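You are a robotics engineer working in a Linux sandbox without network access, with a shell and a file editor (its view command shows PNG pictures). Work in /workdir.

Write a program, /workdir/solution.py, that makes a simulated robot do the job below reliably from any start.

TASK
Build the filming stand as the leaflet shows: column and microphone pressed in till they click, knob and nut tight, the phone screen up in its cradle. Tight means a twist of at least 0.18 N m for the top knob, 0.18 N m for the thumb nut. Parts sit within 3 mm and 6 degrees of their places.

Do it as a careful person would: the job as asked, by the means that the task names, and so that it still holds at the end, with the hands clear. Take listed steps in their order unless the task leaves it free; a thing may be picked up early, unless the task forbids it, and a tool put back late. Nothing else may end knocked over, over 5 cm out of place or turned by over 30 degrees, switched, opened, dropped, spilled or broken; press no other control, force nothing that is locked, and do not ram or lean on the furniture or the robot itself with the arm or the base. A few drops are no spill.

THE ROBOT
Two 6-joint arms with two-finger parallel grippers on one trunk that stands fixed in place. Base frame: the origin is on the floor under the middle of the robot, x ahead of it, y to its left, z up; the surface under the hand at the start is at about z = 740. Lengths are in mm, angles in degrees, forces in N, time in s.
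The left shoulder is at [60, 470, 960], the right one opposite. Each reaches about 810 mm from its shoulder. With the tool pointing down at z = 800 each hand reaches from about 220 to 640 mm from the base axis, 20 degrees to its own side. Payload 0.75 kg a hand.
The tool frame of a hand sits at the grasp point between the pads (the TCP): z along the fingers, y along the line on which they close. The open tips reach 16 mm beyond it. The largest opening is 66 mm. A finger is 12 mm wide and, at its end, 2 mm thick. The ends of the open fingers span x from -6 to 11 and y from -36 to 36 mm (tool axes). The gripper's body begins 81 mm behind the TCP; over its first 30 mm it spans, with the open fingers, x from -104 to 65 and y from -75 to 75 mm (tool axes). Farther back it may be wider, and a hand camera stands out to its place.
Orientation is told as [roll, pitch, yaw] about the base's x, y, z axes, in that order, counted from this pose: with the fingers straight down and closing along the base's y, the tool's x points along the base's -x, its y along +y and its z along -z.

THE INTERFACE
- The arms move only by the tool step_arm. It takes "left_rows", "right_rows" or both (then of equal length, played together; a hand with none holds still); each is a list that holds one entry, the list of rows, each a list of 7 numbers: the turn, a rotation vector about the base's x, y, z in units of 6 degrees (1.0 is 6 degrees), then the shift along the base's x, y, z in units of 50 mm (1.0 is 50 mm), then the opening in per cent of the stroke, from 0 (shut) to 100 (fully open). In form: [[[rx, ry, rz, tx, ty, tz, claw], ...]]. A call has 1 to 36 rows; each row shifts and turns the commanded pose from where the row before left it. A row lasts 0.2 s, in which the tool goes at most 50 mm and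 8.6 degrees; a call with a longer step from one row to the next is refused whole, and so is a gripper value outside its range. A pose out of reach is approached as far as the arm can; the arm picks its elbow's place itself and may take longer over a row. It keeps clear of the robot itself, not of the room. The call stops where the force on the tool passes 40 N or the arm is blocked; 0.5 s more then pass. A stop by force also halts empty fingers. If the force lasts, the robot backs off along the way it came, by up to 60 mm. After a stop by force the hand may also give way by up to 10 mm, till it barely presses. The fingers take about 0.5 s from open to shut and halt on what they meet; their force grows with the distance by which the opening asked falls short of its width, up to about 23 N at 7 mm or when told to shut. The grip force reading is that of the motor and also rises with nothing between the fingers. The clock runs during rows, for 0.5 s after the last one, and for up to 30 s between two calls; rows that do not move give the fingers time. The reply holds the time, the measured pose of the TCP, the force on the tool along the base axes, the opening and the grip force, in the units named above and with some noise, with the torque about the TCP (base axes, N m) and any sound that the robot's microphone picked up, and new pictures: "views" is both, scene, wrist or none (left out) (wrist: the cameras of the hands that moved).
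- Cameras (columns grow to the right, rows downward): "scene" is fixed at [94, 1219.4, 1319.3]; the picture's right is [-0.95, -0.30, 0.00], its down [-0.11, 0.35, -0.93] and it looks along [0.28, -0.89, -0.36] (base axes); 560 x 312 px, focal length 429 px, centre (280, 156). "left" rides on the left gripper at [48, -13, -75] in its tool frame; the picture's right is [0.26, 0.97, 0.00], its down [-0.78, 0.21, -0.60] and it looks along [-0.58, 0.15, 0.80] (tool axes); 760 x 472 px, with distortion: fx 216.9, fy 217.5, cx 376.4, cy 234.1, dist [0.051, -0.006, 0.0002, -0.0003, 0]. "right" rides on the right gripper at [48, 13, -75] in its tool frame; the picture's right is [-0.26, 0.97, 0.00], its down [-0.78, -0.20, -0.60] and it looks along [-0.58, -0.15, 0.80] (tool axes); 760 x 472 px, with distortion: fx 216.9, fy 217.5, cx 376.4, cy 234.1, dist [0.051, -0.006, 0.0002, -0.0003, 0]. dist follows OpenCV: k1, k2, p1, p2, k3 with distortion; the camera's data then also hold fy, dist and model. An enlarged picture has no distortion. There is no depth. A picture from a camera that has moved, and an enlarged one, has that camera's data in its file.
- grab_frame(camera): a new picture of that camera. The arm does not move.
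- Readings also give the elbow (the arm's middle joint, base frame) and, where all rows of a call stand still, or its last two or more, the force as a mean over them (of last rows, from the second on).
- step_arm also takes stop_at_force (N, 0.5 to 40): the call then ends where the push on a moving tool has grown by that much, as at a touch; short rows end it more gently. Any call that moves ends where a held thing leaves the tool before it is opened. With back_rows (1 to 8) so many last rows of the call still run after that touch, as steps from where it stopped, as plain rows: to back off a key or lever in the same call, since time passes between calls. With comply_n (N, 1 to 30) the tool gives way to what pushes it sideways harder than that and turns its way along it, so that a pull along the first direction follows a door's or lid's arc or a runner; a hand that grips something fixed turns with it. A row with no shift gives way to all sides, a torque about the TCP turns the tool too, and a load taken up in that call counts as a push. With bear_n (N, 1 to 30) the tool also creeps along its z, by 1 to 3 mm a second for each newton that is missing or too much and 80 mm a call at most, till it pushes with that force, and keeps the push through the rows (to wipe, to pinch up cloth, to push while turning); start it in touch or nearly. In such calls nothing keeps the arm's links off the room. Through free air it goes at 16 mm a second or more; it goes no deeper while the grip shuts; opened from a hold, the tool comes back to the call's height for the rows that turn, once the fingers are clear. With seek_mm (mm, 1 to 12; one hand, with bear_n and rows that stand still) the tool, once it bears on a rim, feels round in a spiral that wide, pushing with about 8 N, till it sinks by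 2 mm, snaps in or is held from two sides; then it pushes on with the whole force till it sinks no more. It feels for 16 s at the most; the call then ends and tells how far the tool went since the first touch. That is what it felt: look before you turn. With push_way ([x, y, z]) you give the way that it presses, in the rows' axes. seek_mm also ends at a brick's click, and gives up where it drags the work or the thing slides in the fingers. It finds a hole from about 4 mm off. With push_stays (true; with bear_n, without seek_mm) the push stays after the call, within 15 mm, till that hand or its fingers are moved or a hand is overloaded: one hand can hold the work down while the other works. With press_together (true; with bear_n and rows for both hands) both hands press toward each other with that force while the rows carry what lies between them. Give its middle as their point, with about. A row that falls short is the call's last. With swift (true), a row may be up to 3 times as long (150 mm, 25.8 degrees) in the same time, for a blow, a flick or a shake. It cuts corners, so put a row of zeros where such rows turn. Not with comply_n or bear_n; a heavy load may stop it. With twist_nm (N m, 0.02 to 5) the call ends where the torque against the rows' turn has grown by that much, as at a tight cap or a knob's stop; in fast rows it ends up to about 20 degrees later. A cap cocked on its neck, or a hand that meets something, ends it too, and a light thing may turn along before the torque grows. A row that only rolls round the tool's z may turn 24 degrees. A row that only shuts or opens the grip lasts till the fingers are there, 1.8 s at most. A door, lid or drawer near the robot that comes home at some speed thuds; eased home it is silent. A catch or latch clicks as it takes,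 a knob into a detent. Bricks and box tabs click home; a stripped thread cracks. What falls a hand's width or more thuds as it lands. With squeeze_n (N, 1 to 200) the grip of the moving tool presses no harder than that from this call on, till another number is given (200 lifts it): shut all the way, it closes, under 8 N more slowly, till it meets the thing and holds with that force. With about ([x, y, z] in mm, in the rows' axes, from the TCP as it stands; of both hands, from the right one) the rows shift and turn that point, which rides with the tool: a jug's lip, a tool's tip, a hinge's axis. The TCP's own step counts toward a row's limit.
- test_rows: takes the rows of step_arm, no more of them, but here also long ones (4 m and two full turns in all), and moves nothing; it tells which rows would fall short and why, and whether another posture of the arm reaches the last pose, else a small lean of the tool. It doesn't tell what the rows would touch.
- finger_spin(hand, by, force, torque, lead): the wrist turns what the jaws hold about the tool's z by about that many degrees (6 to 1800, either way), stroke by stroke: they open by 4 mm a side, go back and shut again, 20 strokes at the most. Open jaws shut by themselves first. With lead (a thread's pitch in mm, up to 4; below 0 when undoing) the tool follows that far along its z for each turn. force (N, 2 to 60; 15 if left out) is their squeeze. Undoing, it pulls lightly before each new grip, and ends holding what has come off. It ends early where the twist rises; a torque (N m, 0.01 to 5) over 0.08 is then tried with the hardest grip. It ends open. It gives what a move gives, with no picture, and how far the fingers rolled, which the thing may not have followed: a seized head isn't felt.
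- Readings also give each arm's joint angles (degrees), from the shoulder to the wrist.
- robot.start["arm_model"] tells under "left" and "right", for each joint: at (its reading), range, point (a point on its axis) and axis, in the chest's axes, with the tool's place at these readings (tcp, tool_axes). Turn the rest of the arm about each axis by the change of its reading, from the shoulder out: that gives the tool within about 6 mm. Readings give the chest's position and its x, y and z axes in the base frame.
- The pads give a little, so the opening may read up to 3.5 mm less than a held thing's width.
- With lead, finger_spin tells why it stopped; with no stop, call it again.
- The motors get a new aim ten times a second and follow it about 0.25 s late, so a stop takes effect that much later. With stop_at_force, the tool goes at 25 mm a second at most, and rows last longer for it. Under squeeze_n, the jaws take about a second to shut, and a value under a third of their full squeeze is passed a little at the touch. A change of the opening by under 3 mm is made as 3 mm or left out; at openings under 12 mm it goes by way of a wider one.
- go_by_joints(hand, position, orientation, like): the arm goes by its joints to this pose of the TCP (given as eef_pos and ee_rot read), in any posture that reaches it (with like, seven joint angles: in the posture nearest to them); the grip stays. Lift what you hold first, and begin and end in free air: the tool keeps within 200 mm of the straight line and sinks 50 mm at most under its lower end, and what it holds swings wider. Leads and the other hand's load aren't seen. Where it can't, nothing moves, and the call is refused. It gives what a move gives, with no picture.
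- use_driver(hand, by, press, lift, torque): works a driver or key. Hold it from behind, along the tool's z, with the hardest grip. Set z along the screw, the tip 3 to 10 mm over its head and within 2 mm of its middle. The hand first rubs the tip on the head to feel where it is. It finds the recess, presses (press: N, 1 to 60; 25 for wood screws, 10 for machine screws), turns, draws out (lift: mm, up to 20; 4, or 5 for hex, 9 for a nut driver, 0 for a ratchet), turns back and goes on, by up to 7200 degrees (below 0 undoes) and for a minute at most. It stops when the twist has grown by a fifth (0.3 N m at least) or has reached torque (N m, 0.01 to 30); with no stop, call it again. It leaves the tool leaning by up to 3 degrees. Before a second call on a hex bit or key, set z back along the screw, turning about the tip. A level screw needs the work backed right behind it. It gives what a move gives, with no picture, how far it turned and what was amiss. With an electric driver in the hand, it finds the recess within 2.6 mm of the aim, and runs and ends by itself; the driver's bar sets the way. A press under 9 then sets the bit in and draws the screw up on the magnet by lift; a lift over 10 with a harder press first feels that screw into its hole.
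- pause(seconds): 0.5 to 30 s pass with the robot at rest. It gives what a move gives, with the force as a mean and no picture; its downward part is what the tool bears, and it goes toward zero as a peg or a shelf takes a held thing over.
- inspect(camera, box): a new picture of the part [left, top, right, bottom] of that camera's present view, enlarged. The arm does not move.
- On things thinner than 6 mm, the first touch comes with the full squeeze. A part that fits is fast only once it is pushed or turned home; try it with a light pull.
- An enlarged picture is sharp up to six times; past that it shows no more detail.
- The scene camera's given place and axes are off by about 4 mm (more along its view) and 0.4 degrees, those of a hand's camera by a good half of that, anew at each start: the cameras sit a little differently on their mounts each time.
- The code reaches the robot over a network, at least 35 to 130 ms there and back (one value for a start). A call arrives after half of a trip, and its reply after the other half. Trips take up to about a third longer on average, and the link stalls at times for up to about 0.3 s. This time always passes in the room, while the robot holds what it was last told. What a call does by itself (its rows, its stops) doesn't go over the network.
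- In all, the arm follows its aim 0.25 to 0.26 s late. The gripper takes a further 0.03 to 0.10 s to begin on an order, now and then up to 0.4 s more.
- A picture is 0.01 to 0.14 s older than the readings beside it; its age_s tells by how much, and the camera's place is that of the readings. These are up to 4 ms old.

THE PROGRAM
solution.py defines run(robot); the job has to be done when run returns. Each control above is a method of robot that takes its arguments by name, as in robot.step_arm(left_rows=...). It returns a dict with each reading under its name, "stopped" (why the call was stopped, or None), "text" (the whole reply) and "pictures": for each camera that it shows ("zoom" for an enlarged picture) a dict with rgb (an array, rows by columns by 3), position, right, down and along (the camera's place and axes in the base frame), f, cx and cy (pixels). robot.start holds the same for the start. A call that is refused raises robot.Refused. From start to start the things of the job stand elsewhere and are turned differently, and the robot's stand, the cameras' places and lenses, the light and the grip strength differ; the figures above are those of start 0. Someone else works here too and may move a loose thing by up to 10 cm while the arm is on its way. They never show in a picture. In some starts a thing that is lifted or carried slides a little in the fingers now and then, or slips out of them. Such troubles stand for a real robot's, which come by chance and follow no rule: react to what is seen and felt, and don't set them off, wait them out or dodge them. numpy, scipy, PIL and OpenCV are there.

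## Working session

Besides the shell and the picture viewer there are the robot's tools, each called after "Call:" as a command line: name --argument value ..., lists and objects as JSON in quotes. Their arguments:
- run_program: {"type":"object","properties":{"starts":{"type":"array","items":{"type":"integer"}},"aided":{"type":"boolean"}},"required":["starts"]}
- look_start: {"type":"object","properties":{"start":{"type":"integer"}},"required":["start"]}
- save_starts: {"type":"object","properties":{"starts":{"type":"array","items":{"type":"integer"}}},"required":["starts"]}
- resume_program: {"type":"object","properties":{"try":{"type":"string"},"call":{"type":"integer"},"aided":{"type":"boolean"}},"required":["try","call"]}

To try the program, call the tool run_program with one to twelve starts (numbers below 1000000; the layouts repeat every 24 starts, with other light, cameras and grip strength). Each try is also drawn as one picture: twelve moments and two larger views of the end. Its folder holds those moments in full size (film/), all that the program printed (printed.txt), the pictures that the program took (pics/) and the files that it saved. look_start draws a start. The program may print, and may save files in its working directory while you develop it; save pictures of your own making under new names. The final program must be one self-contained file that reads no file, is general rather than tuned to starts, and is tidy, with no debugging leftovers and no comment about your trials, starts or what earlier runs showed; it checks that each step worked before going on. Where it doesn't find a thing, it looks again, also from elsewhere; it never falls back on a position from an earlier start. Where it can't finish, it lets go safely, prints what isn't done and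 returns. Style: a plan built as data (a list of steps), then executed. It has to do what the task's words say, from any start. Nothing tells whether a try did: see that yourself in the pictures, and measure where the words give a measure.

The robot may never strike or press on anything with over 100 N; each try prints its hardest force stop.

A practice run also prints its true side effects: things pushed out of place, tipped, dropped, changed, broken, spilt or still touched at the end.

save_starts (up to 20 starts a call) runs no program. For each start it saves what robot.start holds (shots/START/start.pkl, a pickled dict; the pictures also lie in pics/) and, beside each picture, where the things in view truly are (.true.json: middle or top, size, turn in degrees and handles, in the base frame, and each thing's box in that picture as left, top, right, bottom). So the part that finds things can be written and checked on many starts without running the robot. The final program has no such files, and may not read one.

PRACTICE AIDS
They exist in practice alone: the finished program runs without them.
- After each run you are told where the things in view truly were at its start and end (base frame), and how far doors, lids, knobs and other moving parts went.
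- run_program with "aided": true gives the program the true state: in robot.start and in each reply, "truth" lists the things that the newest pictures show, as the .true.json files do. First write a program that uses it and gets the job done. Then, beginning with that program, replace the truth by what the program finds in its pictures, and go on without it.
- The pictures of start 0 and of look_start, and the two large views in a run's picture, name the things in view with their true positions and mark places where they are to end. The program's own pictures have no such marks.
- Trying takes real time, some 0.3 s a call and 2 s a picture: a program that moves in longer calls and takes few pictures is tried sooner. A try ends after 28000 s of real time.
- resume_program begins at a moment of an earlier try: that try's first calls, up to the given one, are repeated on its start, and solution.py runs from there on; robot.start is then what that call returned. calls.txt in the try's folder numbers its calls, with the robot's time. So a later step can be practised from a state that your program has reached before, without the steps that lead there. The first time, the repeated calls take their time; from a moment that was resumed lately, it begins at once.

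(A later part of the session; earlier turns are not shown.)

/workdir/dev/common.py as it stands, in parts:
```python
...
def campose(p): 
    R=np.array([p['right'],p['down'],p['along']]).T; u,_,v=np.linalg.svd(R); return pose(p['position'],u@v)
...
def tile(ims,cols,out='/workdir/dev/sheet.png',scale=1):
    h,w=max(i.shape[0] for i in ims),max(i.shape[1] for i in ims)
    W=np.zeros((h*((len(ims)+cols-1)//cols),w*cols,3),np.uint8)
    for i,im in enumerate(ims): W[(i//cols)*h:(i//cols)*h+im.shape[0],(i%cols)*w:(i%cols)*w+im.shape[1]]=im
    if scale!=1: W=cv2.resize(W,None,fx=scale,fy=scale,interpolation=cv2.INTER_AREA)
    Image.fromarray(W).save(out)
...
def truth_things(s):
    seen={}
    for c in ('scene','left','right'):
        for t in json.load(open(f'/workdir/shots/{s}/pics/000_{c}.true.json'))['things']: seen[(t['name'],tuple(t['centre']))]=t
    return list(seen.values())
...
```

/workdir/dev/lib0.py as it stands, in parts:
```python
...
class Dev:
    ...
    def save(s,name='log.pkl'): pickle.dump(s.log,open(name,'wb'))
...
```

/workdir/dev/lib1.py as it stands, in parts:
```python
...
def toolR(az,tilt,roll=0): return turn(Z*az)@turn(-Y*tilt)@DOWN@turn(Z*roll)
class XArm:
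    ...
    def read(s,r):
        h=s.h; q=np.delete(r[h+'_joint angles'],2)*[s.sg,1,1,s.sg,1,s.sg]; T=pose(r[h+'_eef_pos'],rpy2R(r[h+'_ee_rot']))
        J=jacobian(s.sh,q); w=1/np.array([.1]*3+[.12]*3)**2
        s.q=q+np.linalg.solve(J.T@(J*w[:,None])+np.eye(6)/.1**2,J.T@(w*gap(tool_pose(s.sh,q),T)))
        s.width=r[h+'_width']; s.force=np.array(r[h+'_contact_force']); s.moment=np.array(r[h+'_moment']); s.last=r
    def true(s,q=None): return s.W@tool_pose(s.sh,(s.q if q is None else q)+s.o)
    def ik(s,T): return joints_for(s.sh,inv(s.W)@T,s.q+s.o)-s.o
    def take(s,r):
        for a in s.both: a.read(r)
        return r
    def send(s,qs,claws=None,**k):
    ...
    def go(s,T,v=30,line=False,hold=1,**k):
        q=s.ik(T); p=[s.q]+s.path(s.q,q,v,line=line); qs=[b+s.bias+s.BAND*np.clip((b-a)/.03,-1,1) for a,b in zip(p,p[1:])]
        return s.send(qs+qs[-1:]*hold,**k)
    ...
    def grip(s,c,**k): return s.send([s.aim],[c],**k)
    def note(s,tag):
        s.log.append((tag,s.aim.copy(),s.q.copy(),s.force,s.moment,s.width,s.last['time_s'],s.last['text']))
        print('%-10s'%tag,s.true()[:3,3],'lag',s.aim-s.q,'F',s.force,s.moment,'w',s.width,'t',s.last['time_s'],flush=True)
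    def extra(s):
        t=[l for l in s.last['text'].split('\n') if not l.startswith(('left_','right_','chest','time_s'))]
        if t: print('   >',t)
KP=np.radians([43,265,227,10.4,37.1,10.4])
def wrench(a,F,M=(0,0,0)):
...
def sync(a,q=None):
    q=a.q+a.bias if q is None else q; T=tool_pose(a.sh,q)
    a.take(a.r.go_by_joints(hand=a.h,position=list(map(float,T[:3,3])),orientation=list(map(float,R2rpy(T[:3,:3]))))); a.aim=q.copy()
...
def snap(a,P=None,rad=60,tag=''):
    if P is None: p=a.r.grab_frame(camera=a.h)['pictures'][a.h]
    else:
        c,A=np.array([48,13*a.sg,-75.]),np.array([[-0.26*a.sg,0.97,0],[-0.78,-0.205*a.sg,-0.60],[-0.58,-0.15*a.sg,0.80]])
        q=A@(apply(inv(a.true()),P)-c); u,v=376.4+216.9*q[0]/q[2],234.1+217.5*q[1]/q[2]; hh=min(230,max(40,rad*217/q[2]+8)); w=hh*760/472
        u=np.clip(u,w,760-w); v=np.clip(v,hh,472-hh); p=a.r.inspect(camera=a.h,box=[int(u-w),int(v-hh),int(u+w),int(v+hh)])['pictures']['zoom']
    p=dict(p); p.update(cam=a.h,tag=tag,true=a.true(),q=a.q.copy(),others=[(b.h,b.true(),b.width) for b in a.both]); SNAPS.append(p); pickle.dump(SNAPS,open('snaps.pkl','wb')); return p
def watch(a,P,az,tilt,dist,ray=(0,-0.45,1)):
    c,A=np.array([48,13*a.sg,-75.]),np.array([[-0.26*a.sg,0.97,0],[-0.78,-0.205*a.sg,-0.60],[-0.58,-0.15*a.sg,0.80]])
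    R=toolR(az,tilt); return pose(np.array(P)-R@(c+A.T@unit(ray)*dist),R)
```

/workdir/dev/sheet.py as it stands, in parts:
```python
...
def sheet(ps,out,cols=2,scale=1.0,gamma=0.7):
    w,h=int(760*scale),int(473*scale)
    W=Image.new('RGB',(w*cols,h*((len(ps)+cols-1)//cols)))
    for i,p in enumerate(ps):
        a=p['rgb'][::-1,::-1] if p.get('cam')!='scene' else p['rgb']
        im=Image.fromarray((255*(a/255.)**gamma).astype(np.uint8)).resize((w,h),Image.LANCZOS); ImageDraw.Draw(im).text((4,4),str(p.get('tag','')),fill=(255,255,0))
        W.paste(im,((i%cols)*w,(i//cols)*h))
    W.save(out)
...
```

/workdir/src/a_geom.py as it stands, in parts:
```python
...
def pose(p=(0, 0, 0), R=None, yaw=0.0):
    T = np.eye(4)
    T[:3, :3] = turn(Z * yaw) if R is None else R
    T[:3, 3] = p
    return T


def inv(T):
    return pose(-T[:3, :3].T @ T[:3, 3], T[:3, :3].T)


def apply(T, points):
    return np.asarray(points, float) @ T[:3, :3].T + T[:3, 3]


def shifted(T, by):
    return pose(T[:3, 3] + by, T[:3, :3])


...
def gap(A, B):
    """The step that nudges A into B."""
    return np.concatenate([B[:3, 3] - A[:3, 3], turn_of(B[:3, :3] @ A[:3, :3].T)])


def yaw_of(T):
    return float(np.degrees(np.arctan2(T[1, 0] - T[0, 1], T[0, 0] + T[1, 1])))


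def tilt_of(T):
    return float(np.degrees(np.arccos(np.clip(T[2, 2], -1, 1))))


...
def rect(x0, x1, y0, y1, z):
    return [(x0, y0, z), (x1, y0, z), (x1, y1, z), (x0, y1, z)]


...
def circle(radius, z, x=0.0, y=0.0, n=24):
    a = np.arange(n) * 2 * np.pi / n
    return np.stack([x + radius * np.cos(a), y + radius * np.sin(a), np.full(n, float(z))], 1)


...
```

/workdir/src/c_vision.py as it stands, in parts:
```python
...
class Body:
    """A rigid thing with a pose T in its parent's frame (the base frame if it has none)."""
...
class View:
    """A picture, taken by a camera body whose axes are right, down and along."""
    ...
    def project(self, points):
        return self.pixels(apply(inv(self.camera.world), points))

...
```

Call:
run_program --starts '[0]'

```text
start 0: the program ran to its end; ended at 121 s after 78 calls; force stops 0; side effects: none; picture: runs/012_start0/film.png
truly, at the start (base frame, mm): short spacer middle [423.0, 122.0, 773.0], turned -163.0 degrees; long spacer middle [383.0, 22.0, 783.0], turned -8.0 degrees; lamp yoke middle [625.0, 328.0, 754.0], turned 90.0 degrees; spot lamp middle [634.0, -249.0, 769.0], turned -109.0 degrees; spot lamp middle [630.0, -358.0, 769.0], turned -91.0 degrees; camera boom middle [503.0, 255.0, 774.0], turned 0.0 degrees; thick washer middle [544.0, -369.0, 750.0], turned 93.0 degrees; counterweight middle [503.0, -154.0, 752.0], turned 10.0 degrees; counterweight middle [551.0, -256.0, 752.0], turned -65.0 degrees; phone cradle middle [381.0, 343.0, 753.0], turned 91.0 degrees; phone middle [425.0, -195.0, 762.0], turned -90.0 degrees; square column middle [567.0, -157.0, 759.0], turned -122.0 degrees; top knob middle [488.0, -359.0, 758.0], turned -180.0 degrees; thumb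 nut middle [395.0, -282.0, 754.0], turned 101.0 degrees; microphone middle [498.0, -300.0, 756.0], turned -12.0 degrees; stand base middle [500.0, 5.0, 767.0], turned -90.0 degrees
truly, at the end (base frame, mm): short spacer middle [420.0, 130.0, 773.0], turned -166.0 degrees; long spacer middle [377.0, 23.0, 783.0], turned 6.0 degrees; lamp yoke middle [625.0, 334.0, 754.0], turned 90.0 degrees; spot lamp middle [634.0, -249.0, 769.0], turned -110.0 degrees; spot lamp middle [630.0, -358.0, 769.0], turned -91.0 degrees; camera boom middle [503.0, 255.0, 774.0], turned 0.0 degrees; thick washer middle [544.0, -369.0, 750.0], turned 93.0 degrees; counterweight middle [503.0, -154.0, 752.0], turned 10.0 degrees; counterweight middle [551.0, -256.0, 752.0], turned -65.0 degrees; phone cradle middle [381.0, 343.0, 753.0], turned 91.0 degrees; phone middle [425.0, -195.0, 762.0], turned -90.0 degrees; square column middle [567.0, -157.0, 759.0], turned -122.0 degrees; top knob middle [488.0, -359.0, 758.0], turned -180.0 degrees; thumb nut middle [395.0, -282.0, 754.0], turned 100.0 degrees; microphone middle [498.0, -301.0, 756.0], turned -62.0 degrees; stand leaflet middle [789.0, 110.0, 873.0], turned -91.0 degrees
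8 -8.8] [-0.34  0.1   0.06] w 40.0 t 54.9
relax      [531.23  39.71 784.1 ] lag [-0.04 -1.08 -0.61  0.11 -0.11 -0.12] F [ 0.   5.  -4.2] [-0.26  0.04 -0.22] w 40.0 t 55.9
z2         [531.34  39.7  784.2 ] lag [ 0.08 -2.26 -0.13 -0.96  0.32 -0.02] F [  0.9   3.8 -10.4] [ 0.2  -0.13  0.26] w 39.9 t 57.1
z4         [531.08  39.82 784.74] lag [-0.03 -2.57 -0.41 -1.77  0.21 -0.32] F [  1.9   4.3 -14.7] [0.2  0.24 0.21] w 39.9 t 58.3
z7         [530.91  41.5  787.18] lag [-0.28 -3.   -1.04 -1.83  0.33 -1.23] F [  2.1   5.5 -17.3] [ 0.19  0.24 -0.1 ] w 40.0 t 59.5
z10        [530.99  44.61 791.09] lag [-0.49 -3.5  -1.01 -2.89  0.53 -0.83] F [ -3.1  -3.7 -16.4] [0.42 0.22 0.14] w 40.0 t 60.7
z14        [529.68  54.41 803.8 ] lag [-1.2  -4.08 -0.56 -2.75  0.74 -0.73] F [ -1.    4.  -18.6] [0.43 0.37 0.26] w 40.7 t 61.9
relax      [532.73  53.4  794.16] lag [ 0.4   0.64 -2.07 -0.11  0.72 -0.44] F [  1.3   1.7 -10.8] [-0.07  0.19  0.04] w 40.5 t 63.1
yoke       [598.5  325.86 764.04] lag [ 0.29 -0.34 -0.75 -0.4  -0.46  0.59] F [-4.7  0.6  1. ] [ 0.07  0.06 -0.03] w 56.0 t 76.4
grip       [600.11 325.76 764.24] lag [ 0.26 -0.34 -0.74 -0.29 -0.04  0.5 ] F [-3.5  0.   2.9] [0.05 0.08 0.01] w 33.5 t 77.9
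lift       [595.68 327.72 809.98] lag [ 0.21 -2.37 -0.89 -0.01 -0.07 -0.18] F [-0.1 -0.3 -2.6] [-0.03 -0.09  0.02] w 33.5 t 80.1
wait       [596.78 327.64 812.08] lag [ 0.19 -2.25 -0.68  0.   -0.14 -0.16] F [-0.4  0.2 -2.6] [-0.01 -0.06 -0.02] w 33.5 t 83.7
yoke       [598.89 351.94 764.36] lag [ 0.16 -0.37 -0.62 -0.41 -0.63  0.53] F [-4.9 -0.2  1.5] [ 0.01  0.08 -0.07] w 56.4 t 92.6
grip       [600.57 351.93 764.17] lag [ 0.14 -0.41 -0.58 -0.36 -0.19  0.28] F [-4.5 -0.6  1.4] [ 0.06 -0.06  0.04] w 33.5 t 94.1
lift       [596.46 353.56 810.71] lag [ 0.09 -2.21 -1.03 -0.09  0.22 -0.02] F [ 1.8 -0.9 -3.7] [-0.01 -0.07  0.02] w 33.5 t 96.3
wait       [596.97 353.56 812.4 ] lag [ 0.08 -2.06 -0.97 -0.1   0.17 -0.04] F [ 2.2 -0.7 -3.9] [-0.02 -0.06  0.  ] w 33.5 t 99.8
yoke       [598.17 377.4  764.11] lag [ 0.13 -0.03 -1.36 -0.3   0.02  0.02] F [-5.6  1.2  2.9] [ 0.05  0.12 -0.05] w 56.6 t 108.7
grip       [599.78 377.11 764.01] lag [ 0.14 -0.29 -0.87 -0.29 -0.08  0.34] F [-3.2  1.1  5.7] [0.13 0.14 0.  ] w 33.5 t 110.6
lift       [595.34 379.61 809.15] lag [ 0.05 -2.33 -1.08 -0.33  0.06  0.23] F [ 0.  -0.1 -2.8] [ 0.01 -0.06  0.02] w 33.5 t 112.8
wait       [596.05 379.41 811.04] lag [ 0.07 -2.2  -0.95 -0.36 -0.02  0.29] F [ 0.8  0.9 -3.6] [ 0.04 -0.07  0.06] w 33.5 t 116.4
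```

```bash
cd /workdir && cat runs/012_start0/printed.txt | cut -c1-170 | head -42
```

```text
zero1    [ 0.36 -0.98 -3.48  0.03  0.32 -0.14] lag [ 0.17 -0.44 -0.17  0.04 -0.35  0.19] [44.7, 39.5, 0.0, 61.0, -0.6, 28.3, -7.8]
zero1    [ 0.27 -1.07 -3.88 -0.    0.35 -0.14] lag [ 0.17 -0.44 -0.21  0.04 -0.35  0.19] [44.7, 39.5, 0.0, 61.0, -0.6, 28.3, -7.8]
zero1    [ 0.16 -1.08 -4.18 -0.04  0.33 -0.13] lag [ 0.16 -0.44 -0.27  0.11 -0.32  0.16] [44.7, 39.5, 0.0, 61.1, -0.7, 28.3, -7.8]
zero1    [ 0.16 -0.98 -4.59 -0.07  0.35 -0.12] lag [ 0.15 -0.49 -0.24  0.12 -0.33  0.17] [44.7, 39.6, 0.0, 61.1, -0.7, 28.3, -7.8]
zero1    [ 0.16 -0.99 -4.89 -0.09  0.37 -0.12] lag [ 0.15 -0.51 -0.24  0.12 -0.32  0.17] [44.7, 39.6, 0.0, 61.1, -0.7, 28.3, -7.8]
zero1    [ 0.07 -1.17 -5.09 -0.12  0.4  -0.13] lag [ 0.16 -0.49 -0.29  0.12 -0.34  0.17] [44.7, 39.6, 0.0, 61.1, -0.7, 28.3, -7.8]
zero10   [-0.13 -1.27 -5.89 -0.18  0.47 -0.12] lag [ 0.15 -0.51 -0.37  0.11 -0.33  0.18] [44.7, 39.6, 0.0, 61.2, -0.7, 28.3, -7.8]
zero10   [-0.41 -1.07 -6.49 -0.19  0.49 -0.1 ] lag [ 0.12 -0.53 -0.43  0.1  -0.26  0.17] [44.7, 39.6, 0.0, 61.2, -0.7, 28.2, -7.8]
zero10   [-0.32 -1.   -7.39 -0.23  0.51 -0.1 ] lag [ 0.12 -0.62 -0.44  0.11 -0.22  0.18] [44.7, 39.7, 0.0, 61.3, -0.7, 28.2, -7.8]
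tiny1    [-0.32 -1.   -7.59 -0.24  0.52 -0.1 ] lag [ 0.12 -0.63 -0.44  0.11 -0.21  0.18] [44.7, 39.7, 0.0, 61.3, -0.7, 28.2, -7.8]
tiny1    [-0.32 -1.   -7.69 -0.24  0.52 -0.1 ] lag [ 0.12 -0.64 -0.44  0.11 -0.21  0.18] [44.7, 39.7, 0.0, 61.3, -0.7, 28.2, -7.8]
tiny1    [-0.41 -1.   -7.89 -0.26  0.54 -0.09] lag [ 0.12 -0.64 -0.46  0.11 -0.21  0.18] [44.7, 39.7, 0.0, 61.3, -0.7, 28.2, -7.8]
tiny1    [-0.51 -0.9  -7.69 -0.24  0.54 -0.08] lag [ 0.11 -0.63 -0.46  0.11 -0.22  0.17] [44.7, 39.7, 0.0, 61.3, -0.7, 28.2, -7.8]
tiny1    [-0.51 -0.81 -7.89 -0.25  0.54 -0.08] lag [ 0.1  -0.66 -0.45  0.11 -0.21  0.17] [44.7, 39.7, 0.0, 61.3, -0.7, 28.2, -7.8]
tiny1    [-0.51 -0.81 -7.99 -0.25  0.54 -0.08] lag [ 0.1  -0.66 -0.45  0.11 -0.21  0.17] [44.7, 39.7, 0.0, 61.3, -0.7, 28.2, -7.8]
tiny10   [-0.61 -0.79 -8.5  -0.26  0.63 -0.12] lag [ 0.09 -0.7  -0.45  0.12 -0.24  0.09] [44.7, 39.8, 0.0, 61.3, -0.7, 28.2, -7.7]
tiny10   [-0.71 -0.69 -8.9  -0.28  0.65 -0.11] lag [ 0.08 -0.73 -0.46  0.13 -0.23  0.08] [44.8, 39.8, 0.0, 61.3, -0.7, 28.2, -7.7]
tiny10   [-0.81 -0.88 -9.3  -0.34  0.69 -0.11] lag [ 0.08 -0.73 -0.5   0.13 -0.26  0.08] [44.8, 39.8, 0.0, 61.3, -0.7, 28.2, -7.7]
socket     [555.43   5.31 783.64] lag [ 0.21  0.65 -2.36  0.24  0.39 -1.  ] F [-0.9 -0.2  2. ] [-0.06  0.05 -0.11] w 65.9 t 42.2
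grip       [555.86   5.17 783.63] lag [ 0.23  0.63 -2.44  0.57  0.47 -1.29] F [-2.9 -1.7  2.9] [-0.21  0.25 -0.37] w 40.0 t 43.4
x2         [555.83   4.97 783.84] lag [ 1.4  -1.93  0.21  0.25  0.06  0.39] F [ 7.9  6.2 -0.7] [-0.02 -0.17  0.18] w 40.0 t 44.6
x4         [555.74   4.98 784.04] lag [ 2.73 -1.79  0.13  0.96  0.07  0.41] F [13.9  8.1 -4.2] [-0.13 -0.18  0.07] w 40.0 t 45.8
x7         [555.46   4.86 784.21] lag [ 4.79 -1.62  0.39  0.94 -0.07  1.49] F [16.8  2.3 -1.4] [-0.18 -0.22  0.23] w 40.0 t 47.0
x10        [554.82   4.75 784.35] lag [ 6.78 -1.26 -0.    2.04  0.06  1.22] F [25.9  8.9 -1.8] [-0.39 -0.16 -0.09] w 40.0 t 48.2
stopped: stopped in row 3 (right hand): the arm was blocked; the commanded pose is now the measured one
x14        [553.4    4.92 783.93] lag [ 9.39 -1.05  0.22  2.25 -0.2   1.82] F [ 1.4  0.9 -2.6] [-0.17  0.16 -0.27] w 40.0 t 49.4
relax      [553.53   4.99 784.08] lag [ 0.03 -1.13 -0.04 -1.09 -0.3   1.51] F [-3.2 -6.3 -7.7] [-0.24  0.14 -0.02] w 40.0 t 50.1
y2         [553.8    5.31 784.01] lag [ 1.41 -0.45 -0.77 -0.51 -0.42  0.6 ] F [ -8.8 -14.7  -1.3] [-0.05 -0.08  0.1 ] w 40.0 t 51.3
y4         [554.34   7.45 783.63] lag [ 2.67 -1.08  0.31 -1.3  -1.13  1.99] F [ -6.3 -12.8  -1.8] [-0.46  0.31 -0.38] w 39.9 t 52.5
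y7         [554.68  11.23 783.99] lag [ 4.54 -1.44  0.63 -1.27 -1.34  2.46] F [ -8.7 -21.1  -1.4] [-0.14  0.04  0.3 ] w 39.9 t 53.7
y10        [531.21  39.83 784.5 ] lag [ 3.76 -1.47  0.27 -0.75 -0.45  2.96] F [ 6.6 -1.8 -8.8] [-0.34  0.1   0.06] w 40.0 t 54.9
relax      [531.23  39.71 784.1 ] lag [-0.04 -1.08 -0.61  0.11 -0.11 -0.12] F [ 0.   5.  -4.2] [-0.26  0.04 -0.22] w 40.0 t 55.9
z2         [531.34  39.7  784.2 ] lag [ 0.08 -2.26 -0.13 -0.96  0.32 -0.02] F [  0.9   3.8 -10.4] [ 0.2  -0.13  0.26] w 39.9 t 57.1
z4         [531.08  39.82 784.74] lag [-0.03 -2.57 -0.41 -1.77  0.21 -0.32] F [  1.9   4.3 -14.7] [0.2  0.24 0.21] w 39.9 t 58.3
z7         [530.91  41.5  787.18] lag [-0.28 -3.   -1.04 -1.83  0.33 -1.23] F [  2.1   5.5 -17.3] [ 0.19  0.24 -0.1 ] w 40.0 t 59.5
z10        [530.99  44.61 791.09] lag [-0.49 -3.5  -1.01 -2.89  0.53 -0.83] F [ -3.1  -3.7 -16.4] [0.42 0.22 0.14] w 40.0 t 60.7
z14        [529.68  54.41 803.8 ] lag [-1.2  -4.08 -0.56 -2.75  0.74 -0.73] F [ -1.    4.  -18.6] [0.43 0.37 0.26] w 40.7 t 61.9
relax      [532.73  53.4  794.16] lag [ 0.4   0.64 -2.07 -0.11  0.72 -0.44] F [  1.3   1.7 -10.8] [-0.07  0.19  0.04] w 40.5 t 63.1
yoke       [598.5  325.86 764.04] lag [ 0.29 -0.34 -0.75 -0.4  -0.46  0.59] F [-4.7  0.6  1. ] [ 0.07  0.06 -0.03] w 56.0 t 76.4
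grip       [600.11 325.76 764.24] lag [ 0.26 -0.34 -0.74 -0.29 -0.04  0.5 ] F [-3.5  0.   2.9] [0.05 0.08 0.01] w 33.5 t 77.9
lift       [595.68 327.72 809.98] lag [ 0.21 -2.37 -0.89 -0.01 -0.07 -0.18] F [-0.1 -0.3 -2.6] [-0.03 -0.09  0.02] w 33.5 t 80.1
wait       [596.78 327.64 812.08] lag [ 0.19 -2.25 -0.68  0.   -0.14 -0.16] F [-0.4  0.2 -2.6] [-0.01 -0.06 -0.02] w 33.5 t 83.7
```

View /workdir/runs/012_start0/film.png

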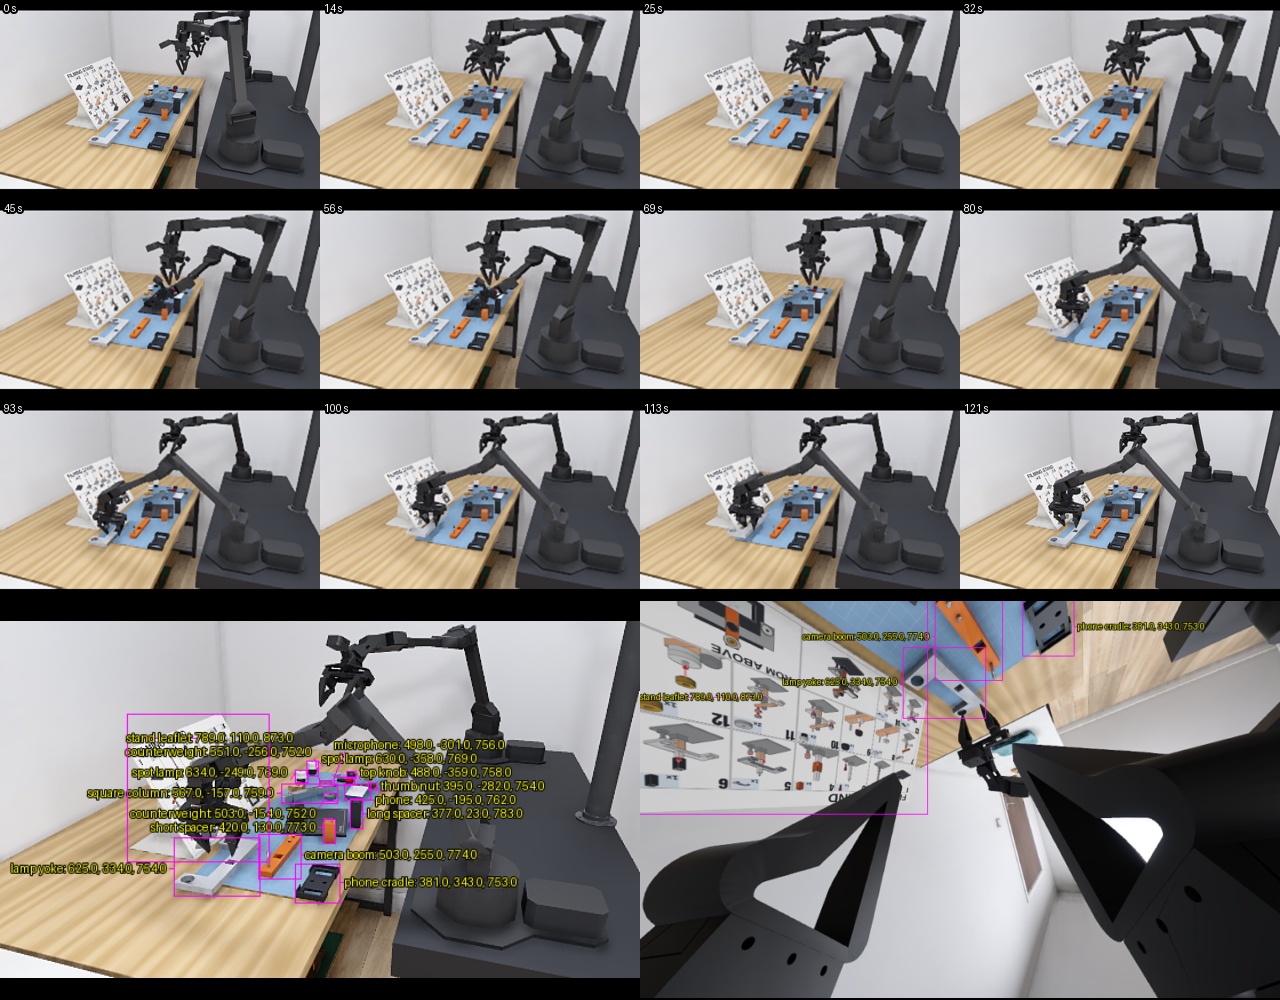

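```bash
cd /workdir && cat > dev/snaps.py <<'EOF'
import sys,pickle,numpy as np,cv2
from PIL import Image
S=pickle.load(open(sys.argv[1]+'/snaps.pkl','rb')); idx=eval(sys.argv[2]) if len(sys.argv)>2 else range(len(S)); cols=int(sys.argv[3]) if len(sys.argv)>3 else 3; sc=float(sys.argv[4]) if len(sys.argv)>4 else .6
ims=[]
for i in idx:
    im=(255*(S[i]['rgb'][::-1,::-1]/255.)**.7).astype(np.uint8); im=cv2.resize(im,(int(760*sc),int(472*sc)),interpolation=cv2.INTER_AREA); cv2.putText(im,'%d %s %s'%(i,S[i]['cam'],S[i]['tag']),(4,14),0,.5,(255,255,0)); ims.append(im)
while len(ims)%cols: ims.append(0*ims[0])
Image.fromarray(np.vstack([np.hstack(ims[i:i+cols]) for i in range(0,len(ims),cols)])).save('/workdir/dev/sheet.png')
EOF
python3 dev/snaps.py runs/012_start0
```

```text
(no output)
```

View /workdir/dev/sheet.png

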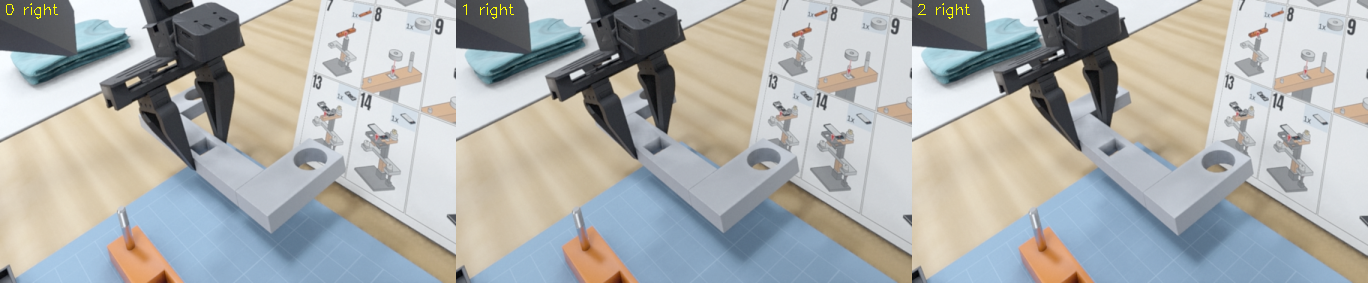

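```bash
cd /workdir && python3 - <<'EOF'
exec(open('dev/common.py').read())
CT,BT,P=pickle.load(open('dev/ba2.pkl','rb'))
for n,T in BT: print(n,T[:3,3],'yaw %.1f tilt %.1f'%(yaw_of(T),tilt_of(T)),T[:3,2] if tilt_of(T)>10 else '',T[:3,0] if tilt_of(T)>10 else '')
EOF
```

```text
short [423.27 122.12 746.01] yaw -73.1 tilt 0.0  
long [383.38  22.21 746.01] yaw 82.1 tilt 0.0  
yoke [596.01 327.98 745.99] yaw -179.6 tilt 0.0  
lamp [ 634.45 -248.75  746.01] yaw -19.0 tilt 0.0  
lamp [ 630.27 -357.87  746.01] yaw -1.0 tilt 0.0  
boom [503.34 274.76 746.02] yaw 90.0 tilt 0.0  
washer [ 544.11 -368.94  746.  ] yaw -177.0 tilt 0.0  
weight [ 503.28 -153.88  746.  ] yaw 100.0 tilt 0.0  
weight [ 551.24 -255.93  746.  ] yaw 25.0 tilt 0.0  
cradle [381.29 341.5  746.  ] yaw -179.0 tilt 0.0  
phone [ 425.23 -194.86  759.12] yaw 0.1 tilt 0.0  
column [625.52 -65.65 761.77] yaw -122.2 tilt 91.8 [-0.54 -0.84 -0.03] [ 0.02  0.02 -1.  ]
knob [ 488.09 -359.02  746.  ] yaw -90.0 tilt 0.0  
nut [ 395.37 -281.87  746.  ] yaw -169.0 tilt 0.0  
mic [ 534.01 -307.34  751.33] yaw 163.9 tilt 82.9 [-0.97  0.2   0.12] [-0.11  0.1  -0.99]
base [500.13   5.19 746.01] yaw -0.0 tilt 0.0  
mat [515.   5. 746.] yaw -0.0 tilt 0.0  
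holder [ 626.57 -159.85  746.17] yaw 0.1 tilt 0.0  
```

```bash
cd /workdir && sed -i 's/KP=np.radians(\[43,/KP=np.radians([70,/' dev/lib1.py && cat >> dev/lib1.py <<'EOF'
BT=dict(pickle.load(open('/workdir/dev/ba2.pkl','rb'))[1]); BASE=BT['base']
def pick(a,P,T,opening):
    """returns the part's pose in the tool"""
    a.claw=min(100,opening/.66); a.go(shifted(T,Z*110)); a.go(shifted(T,Z*30),line=True); a.bias=a.bias+a.ik(shifted(T,Z*30))-a.q; a.go(T,line=True,v=8); print('pick err',gap(T,a.true()))
    a.grip(0); a.note('grip'); g=inv(T)@P; e=apply(inv(a.true()),T[:3,3]); g[:3,3]+=e*[1,0,1]
    a.bias=a.BIAS.copy(); a.go(shifted(T,Z*120),line=True,v=20); return g
def hover(a,T):
    a.go(shifted(T,Z*12),line=True,v=15)
    for dz in(6,0):
        a.bias=a.bias+(a.ik(shifted(T,Z*(dz+6)))-a.q)*[1,1,1,.7,1,.7]; a.go(shifted(T,Z*dz),line=True,v=6)
    print('hover err',gap(T,a.true()))
EOF
cat > dev/x3.py <<'EOF'
def run(robot):
    both=[]; a=XArm(robot,'right',both); b=XArm(robot,'left',both); sync(a); sync(b)
    S=apply(BASE,[55.1,0,41.6])
    b.go(watch(b,S+Z*10,-55,45,230,(0,-.5,1)))
    P=BT['column']; u=P[:3,2]; az=np.degrees(np.arctan2(-u[1],-u[0]))
    g=pick(a,P,pose(apply(P,[0,0,100])+Z*2,toolR(az,30)),45)
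    a.go(shifted(a.true(),[-40,0,130]),line=True)
    for k in range(4):
        T=pose(S,yaw=90*k)@inv(g)
        if T[0,2]>.5: break
    print(a.ik(T))
    a.go(shifted(T,Z*90)); hover(a,shifted(T,Z*3)); snap(b,S,30,'hover'); snap(a,S,40,'hover'); a.note('hover')
    r=a.send([a.aim]*4,bear_n=20,seek_mm=4,push_way=[0,0,-1]); a.note('seek'); a.extra(); print('rel',gap(T,a.true())); snap(b,S,30,'seek'); snap(a,S,40,'seek')
    a.take(robot.pause(seconds=.5)); a.note('pause')
    a.aim=a.q.copy()
    r=a.send([a.aim]*8,bear_n=28,push_way=[0,0,-1]); a.note('bear'); a.extra(); print('rel',gap(T,a.true())); snap(b,S,30,'bear')
EOF
cat src/a_geom.py src/d_kin.py dev/lib1.py dev/x3.py > solution.py
```

```text
(no output)
```

Call:
run_program --starts '[0]'

```text
start 0: the program ran to its end; ended at 37 s after 21 calls; force stops 1, the hardest at 43 N; side effects: none; picture: runs/013_start0/film.png
truly, at the start (base frame, mm): short spacer middle [423.0, 122.0, 773.0], turned -163.0 degrees; long spacer middle [383.0, 22.0, 783.0], turned -8.0 degrees; lamp yoke middle [625.0, 328.0, 754.0], turned 90.0 degrees; spot lamp middle [634.0, -249.0, 769.0], turned -109.0 degrees; spot lamp middle [630.0, -358.0, 769.0], turned -91.0 degrees; camera boom middle [503.0, 255.0, 774.0], turned 0.0 degrees; thick washer middle [544.0, -369.0, 750.0], turned 93.0 degrees; counterweight middle [503.0, -154.0, 752.0], turned 10.0 degrees; counterweight middle [551.0, -256.0, 752.0], turned -65.0 degrees; phone cradle middle [381.0, 343.0, 753.0], turned 91.0 degrees; phone middle [425.0, -195.0, 762.0], turned -90.0 degrees; square column middle [567.0, -157.0, 759.0], turned -122.0 degrees; top knob middle [488.0, -359.0, 758.0], turned -180.0 degrees; thumb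 nut middle [395.0, -282.0, 754.0], turned 101.0 degrees; microphone middle [498.0, -300.0, 756.0], turned -12.0 degrees; stand base middle [500.0, 5.0, 767.0], turned -90.0 degrees
truly, at the end (base frame, mm): short spacer middle [423.0, 122.0, 773.0], turned -163.0 degrees; long spacer middle [383.0, 22.0, 783.0], turned -8.0 degrees; lamp yoke middle [625.0, 328.0, 754.0], turned 90.0 degrees; spot lamp middle [634.0, -249.0, 769.0], turned -109.0 degrees; camera boom middle [503.0, 255.0, 774.0], turned 0.0 degrees; thick washer middle [544.0, -369.0, 750.0], turned 93.0 degrees; counterweight middle [503.0, -154.0, 752.0], turned 10.0 degrees; counterweight middle [551.0, -256.0, 752.0], turned -65.0 degrees; phone cradle middle [381.0, 343.0, 753.0], turned 91.0 degrees; phone middle [425.0, -195.0, 762.0], turned -90.0 degrees; square column middle [567.0, -157.0, 759.0], turned -122.0 degrees; top knob middle [488.0, -359.0, 758.0], turned -180.0 degrees; thumb nut middle [395.0, -282.0, 754.0], turned 101.0 degrees; microphone middle [498.0, -301.0, 756.0], turned -62.0 degrees; stand base middle [500.0, 5.0, 767.0], turned -90.0 degrees; blue parts board middle [515.0, 5.0, 759.0], turned -90.0 degrees
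stopped: stopped in row 4 (right hand): the force on the tool passed its limit at 43 N (the readings are from after the stop); the commanded pose is now the measured one
pick err [-1.9   9.71 33.94  1.39 -0.25  0.02]
grip       [ 571.17 -142.91  793.99] lag [-0.79  3.77 -1.17  1.46 -3.13 -3.33] F [-0.5 -0.5  0.7] [0.03 0.08 0.02] w 0.0 t 13.5
[ 60.43  54.58  57.05 -73.4   54.37 -87.26]
hover err [-7.91 12.18 29.59  6.04 -1.9  -0.58]
hover      [512.37  17.51 912.91] lag [-2.24  8.    3.27 -4.43 -1.73 -3.14] F [-5.8 -4.2 30.8] [2.01 2.03 0.14] w 0.0 t 31.9
stopped: stopped in row 4 (right hand): the arm was blocked (hand on the other arm); the commanded pose is now the measured one
seek       [511.34  15.22 913.47] lag [-2.15  8.41  3.21 -5.99 -2.11 -2.32] F [-1.4 -2.6  1. ] [0.04 0.08 0.06] w 0.0 t 33.6
   > ["right joints allow a turn about the tool's z of: [250.0, -90.0]", 'the right tool went since the first touch: [-1.6, -2.2, 1.0]', 'stops so far: 2, the hardest at 43 N', 'stopped in row 4 (right hand): the arm was blocked (hand on the other arm); the commanded pose is now the measured one']
rel [-8.95  9.89 33.15  6.17 -0.9  -1.2 ]
pause      [511.05  15.69 913.76] lag [-2.21  8.39  3.23 -5.81 -2.15 -2.43] F [-1.4 -2.3  1. ] [0.06 0.02 0.08] w 0.0 t 34.9
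bear       [510.57  22.27 895.12] lag [ -0.49  -2.51  -0.1    4.39   1.06 -11.09] F [-2.6 -1.5 14.7] [ 0.96  1.06 -0.04] w 0.0 t 37.1
   > ["right joints allow a turn about the tool's z of: [250.0, -100.0]", 'stops so far: 2, the hardest at 43 N']
rel [-9.72 16.95 14.8  12.27 -2.84 -3.05]
```

```bash
cd /workdir && python3 dev/snaps.py runs/013_start0
```

```text
(no output)
```

View /workdir/dev/sheet.png

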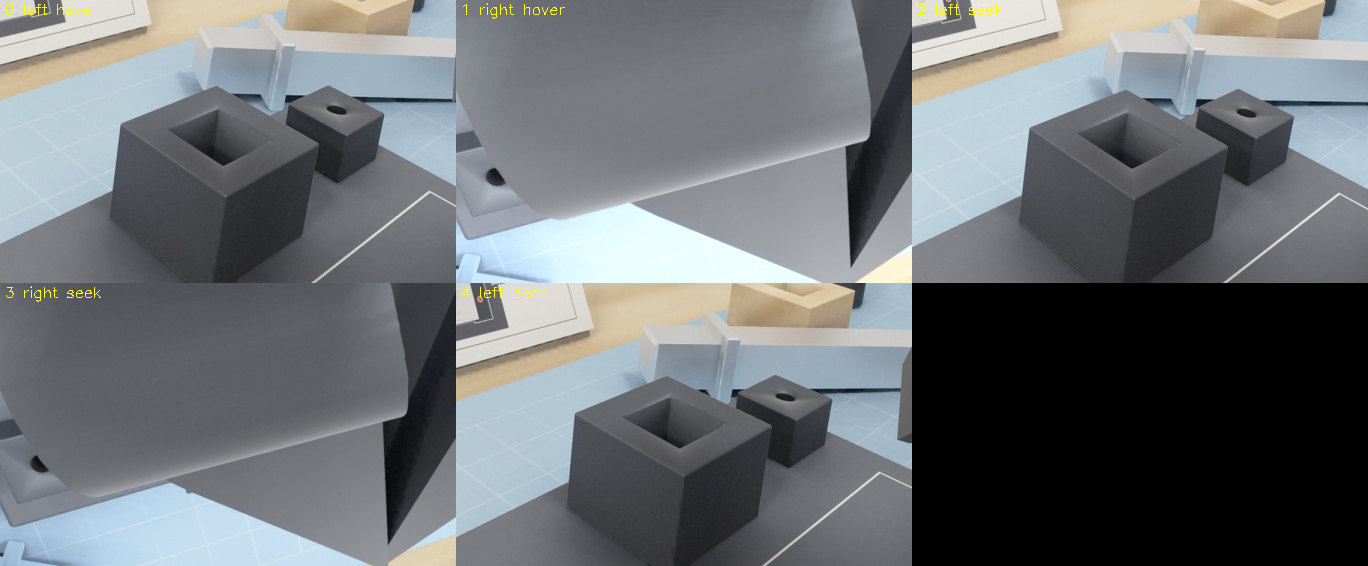

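View /workdir/runs/013_start0/film.png

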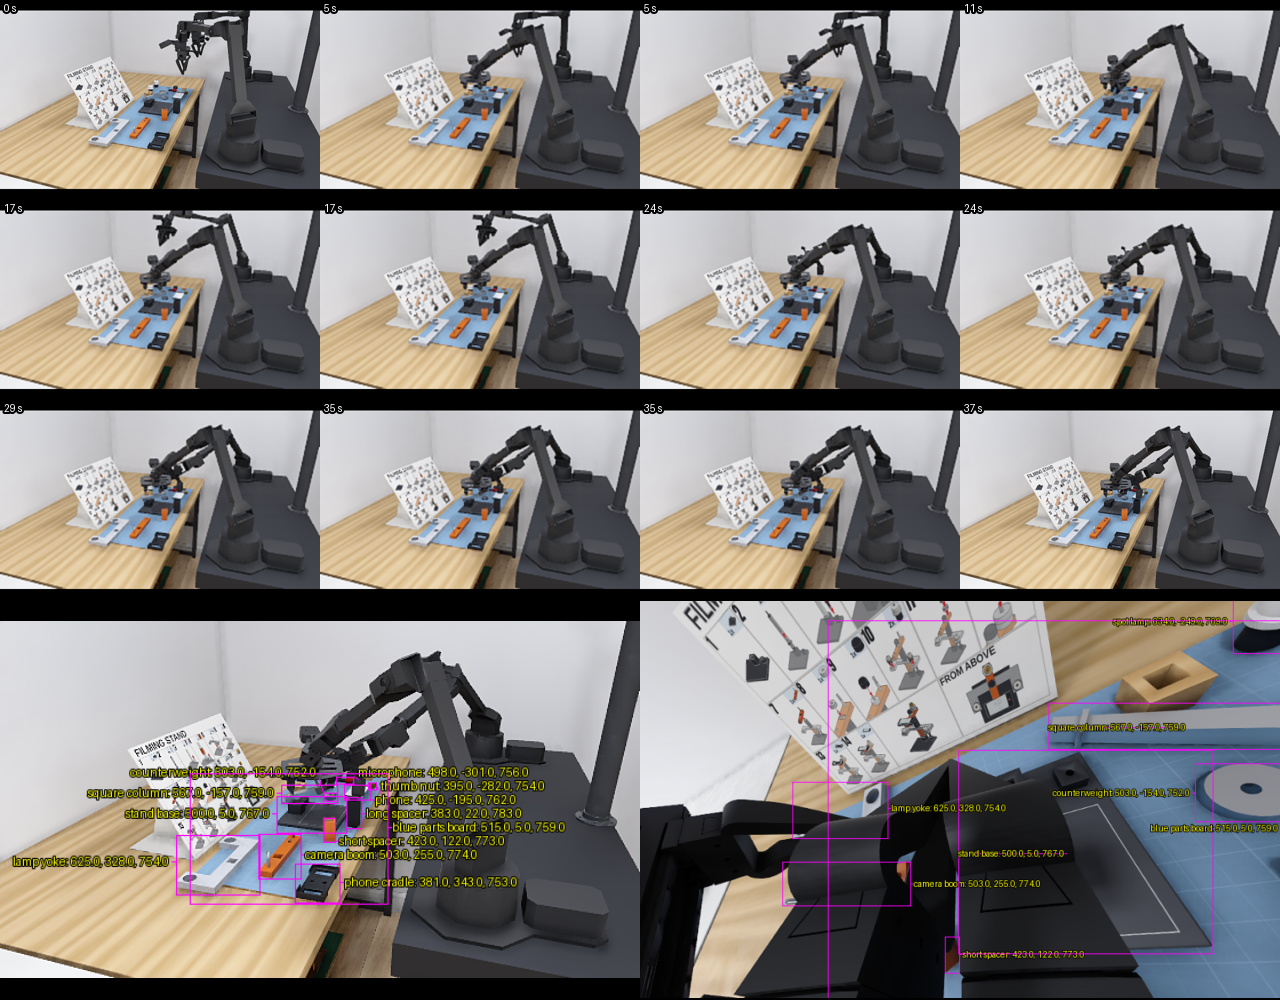

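```bash
cd /workdir && cat runs/013_start0/calls.txt | head -12; ls runs/013_start0/film; python3 - <<'EOF'
exec(open('solution.py').read())
class R: start=pickle.load(open('shots/0/start.pkl','rb'))
both=[]; a=XArm(R,'right',both); b=XArm(R,'left',both)
S=apply(BASE,[55.1,0,41.6]); T=watch(b,S+Z*10,-55,45,230,(0,-.5,1)); print(T,b.ik(T),b.q)
P=BT['column']; u=P[:3,2]; az=np.degrees(np.arctan2(-u[1],-u[0])); T=pose(apply(P,[0,0,100])+Z*2,toolR(az,30))
for dz in(110,30,0): print(a.ik(shifted(T,Z*dz)))
EOF
```

```text
1 0.8 s go_by_joints
2 1.6 s go_by_joints
3 5.4 s step_arm
4 9.2 s step_arm
5 10.6 s step_arm
6 12.0 s step_arm
7 13.5 s step_arm
8 15.5 s step_arm
9 17.5 s step_arm
10 24.1 s step_arm
11 26.7 s step_arm
12 29.5 s step_arm
00_0s.png
01_5s.png
02_5s.png
03_11s.png
04_17s.png
05_17s.png
06_24s.png
07_24s.png
08_29s.png
09_35s.png
10_35s.png
11_37s.png
[[ -0.41   0.82   0.41 500.14]
 [  0.58   0.57  -0.58  89.51]
 [ -0.71   0.    -0.71 910.87]
 [  0.     0.     0.     1.  ]] [-36.64  26.25  93.99 -38.03  20.43  54.06] [-52.52  18.87  72.6    0.09  89.56 -52.31]
[ 28.66  40.    71.35  17.69  44.76 -47.  ]
[ 28.67  47.61  73.74  22.59  35.59 -53.31]
[ 28.67  51.06  73.46  24.8   32.76 -55.95]
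```

```bash
cd /workdir && cat > dev/plat.py <<'EOF'
exec(open('dev/common.py').read())
ims=[]
for s in(0,3,13):
    S=pickle.load(open(f'shots/{s}/start.pkl','rb')); v=View(S['pictures']['scene'],Body('c',None,campose(S['pictures']['scene'])))
    b=[t for t in truth_things(s) if t['name']=='stand base'][0]['centre']; M=pose((b[0]+15,b[1],746))
    print([t for t in truth_things(s) if 'leaf' in t['name']],S['pictures']['scene']['position'])
    im=cv2.resize((255*(v.rgb/255.)**.7).astype(np.uint8),None,fx=2,fy=2,interpolation=cv2.INTER_CUBIC)
    def poly(P,c):
        P=np.array(P,float); Q=np.vstack([np.linspace(a,b,30) for a,b in zip(P,np.roll(P,-1,0))]); uv=v.project(Q)*2+.5
        for q in uv: cv2.circle(im,tuple(int(x) for x in q),1,c,-1)
    poly(rect(-200,190,-620,620,833),(255,0,0)); poly(apply(M,rect(-190,500,-700,700,-6)),(0,255,0))
    poly(apply(M,[(180,-105,-6),(180,320,-6),(330,320,255),(330,-105,255)]),(0,0,255)); poly(circle(90,905,60,470),(255,255,0))
    ims.append(im)
tile(ims,2,scale=.75)
EOF
python3 dev/plat.py
```

```text
[] [  94.  1219.4 1319.3]
[] [ 322.9  871.1 1078.9]
[] [  74.5 1228.2 1206.9]
```

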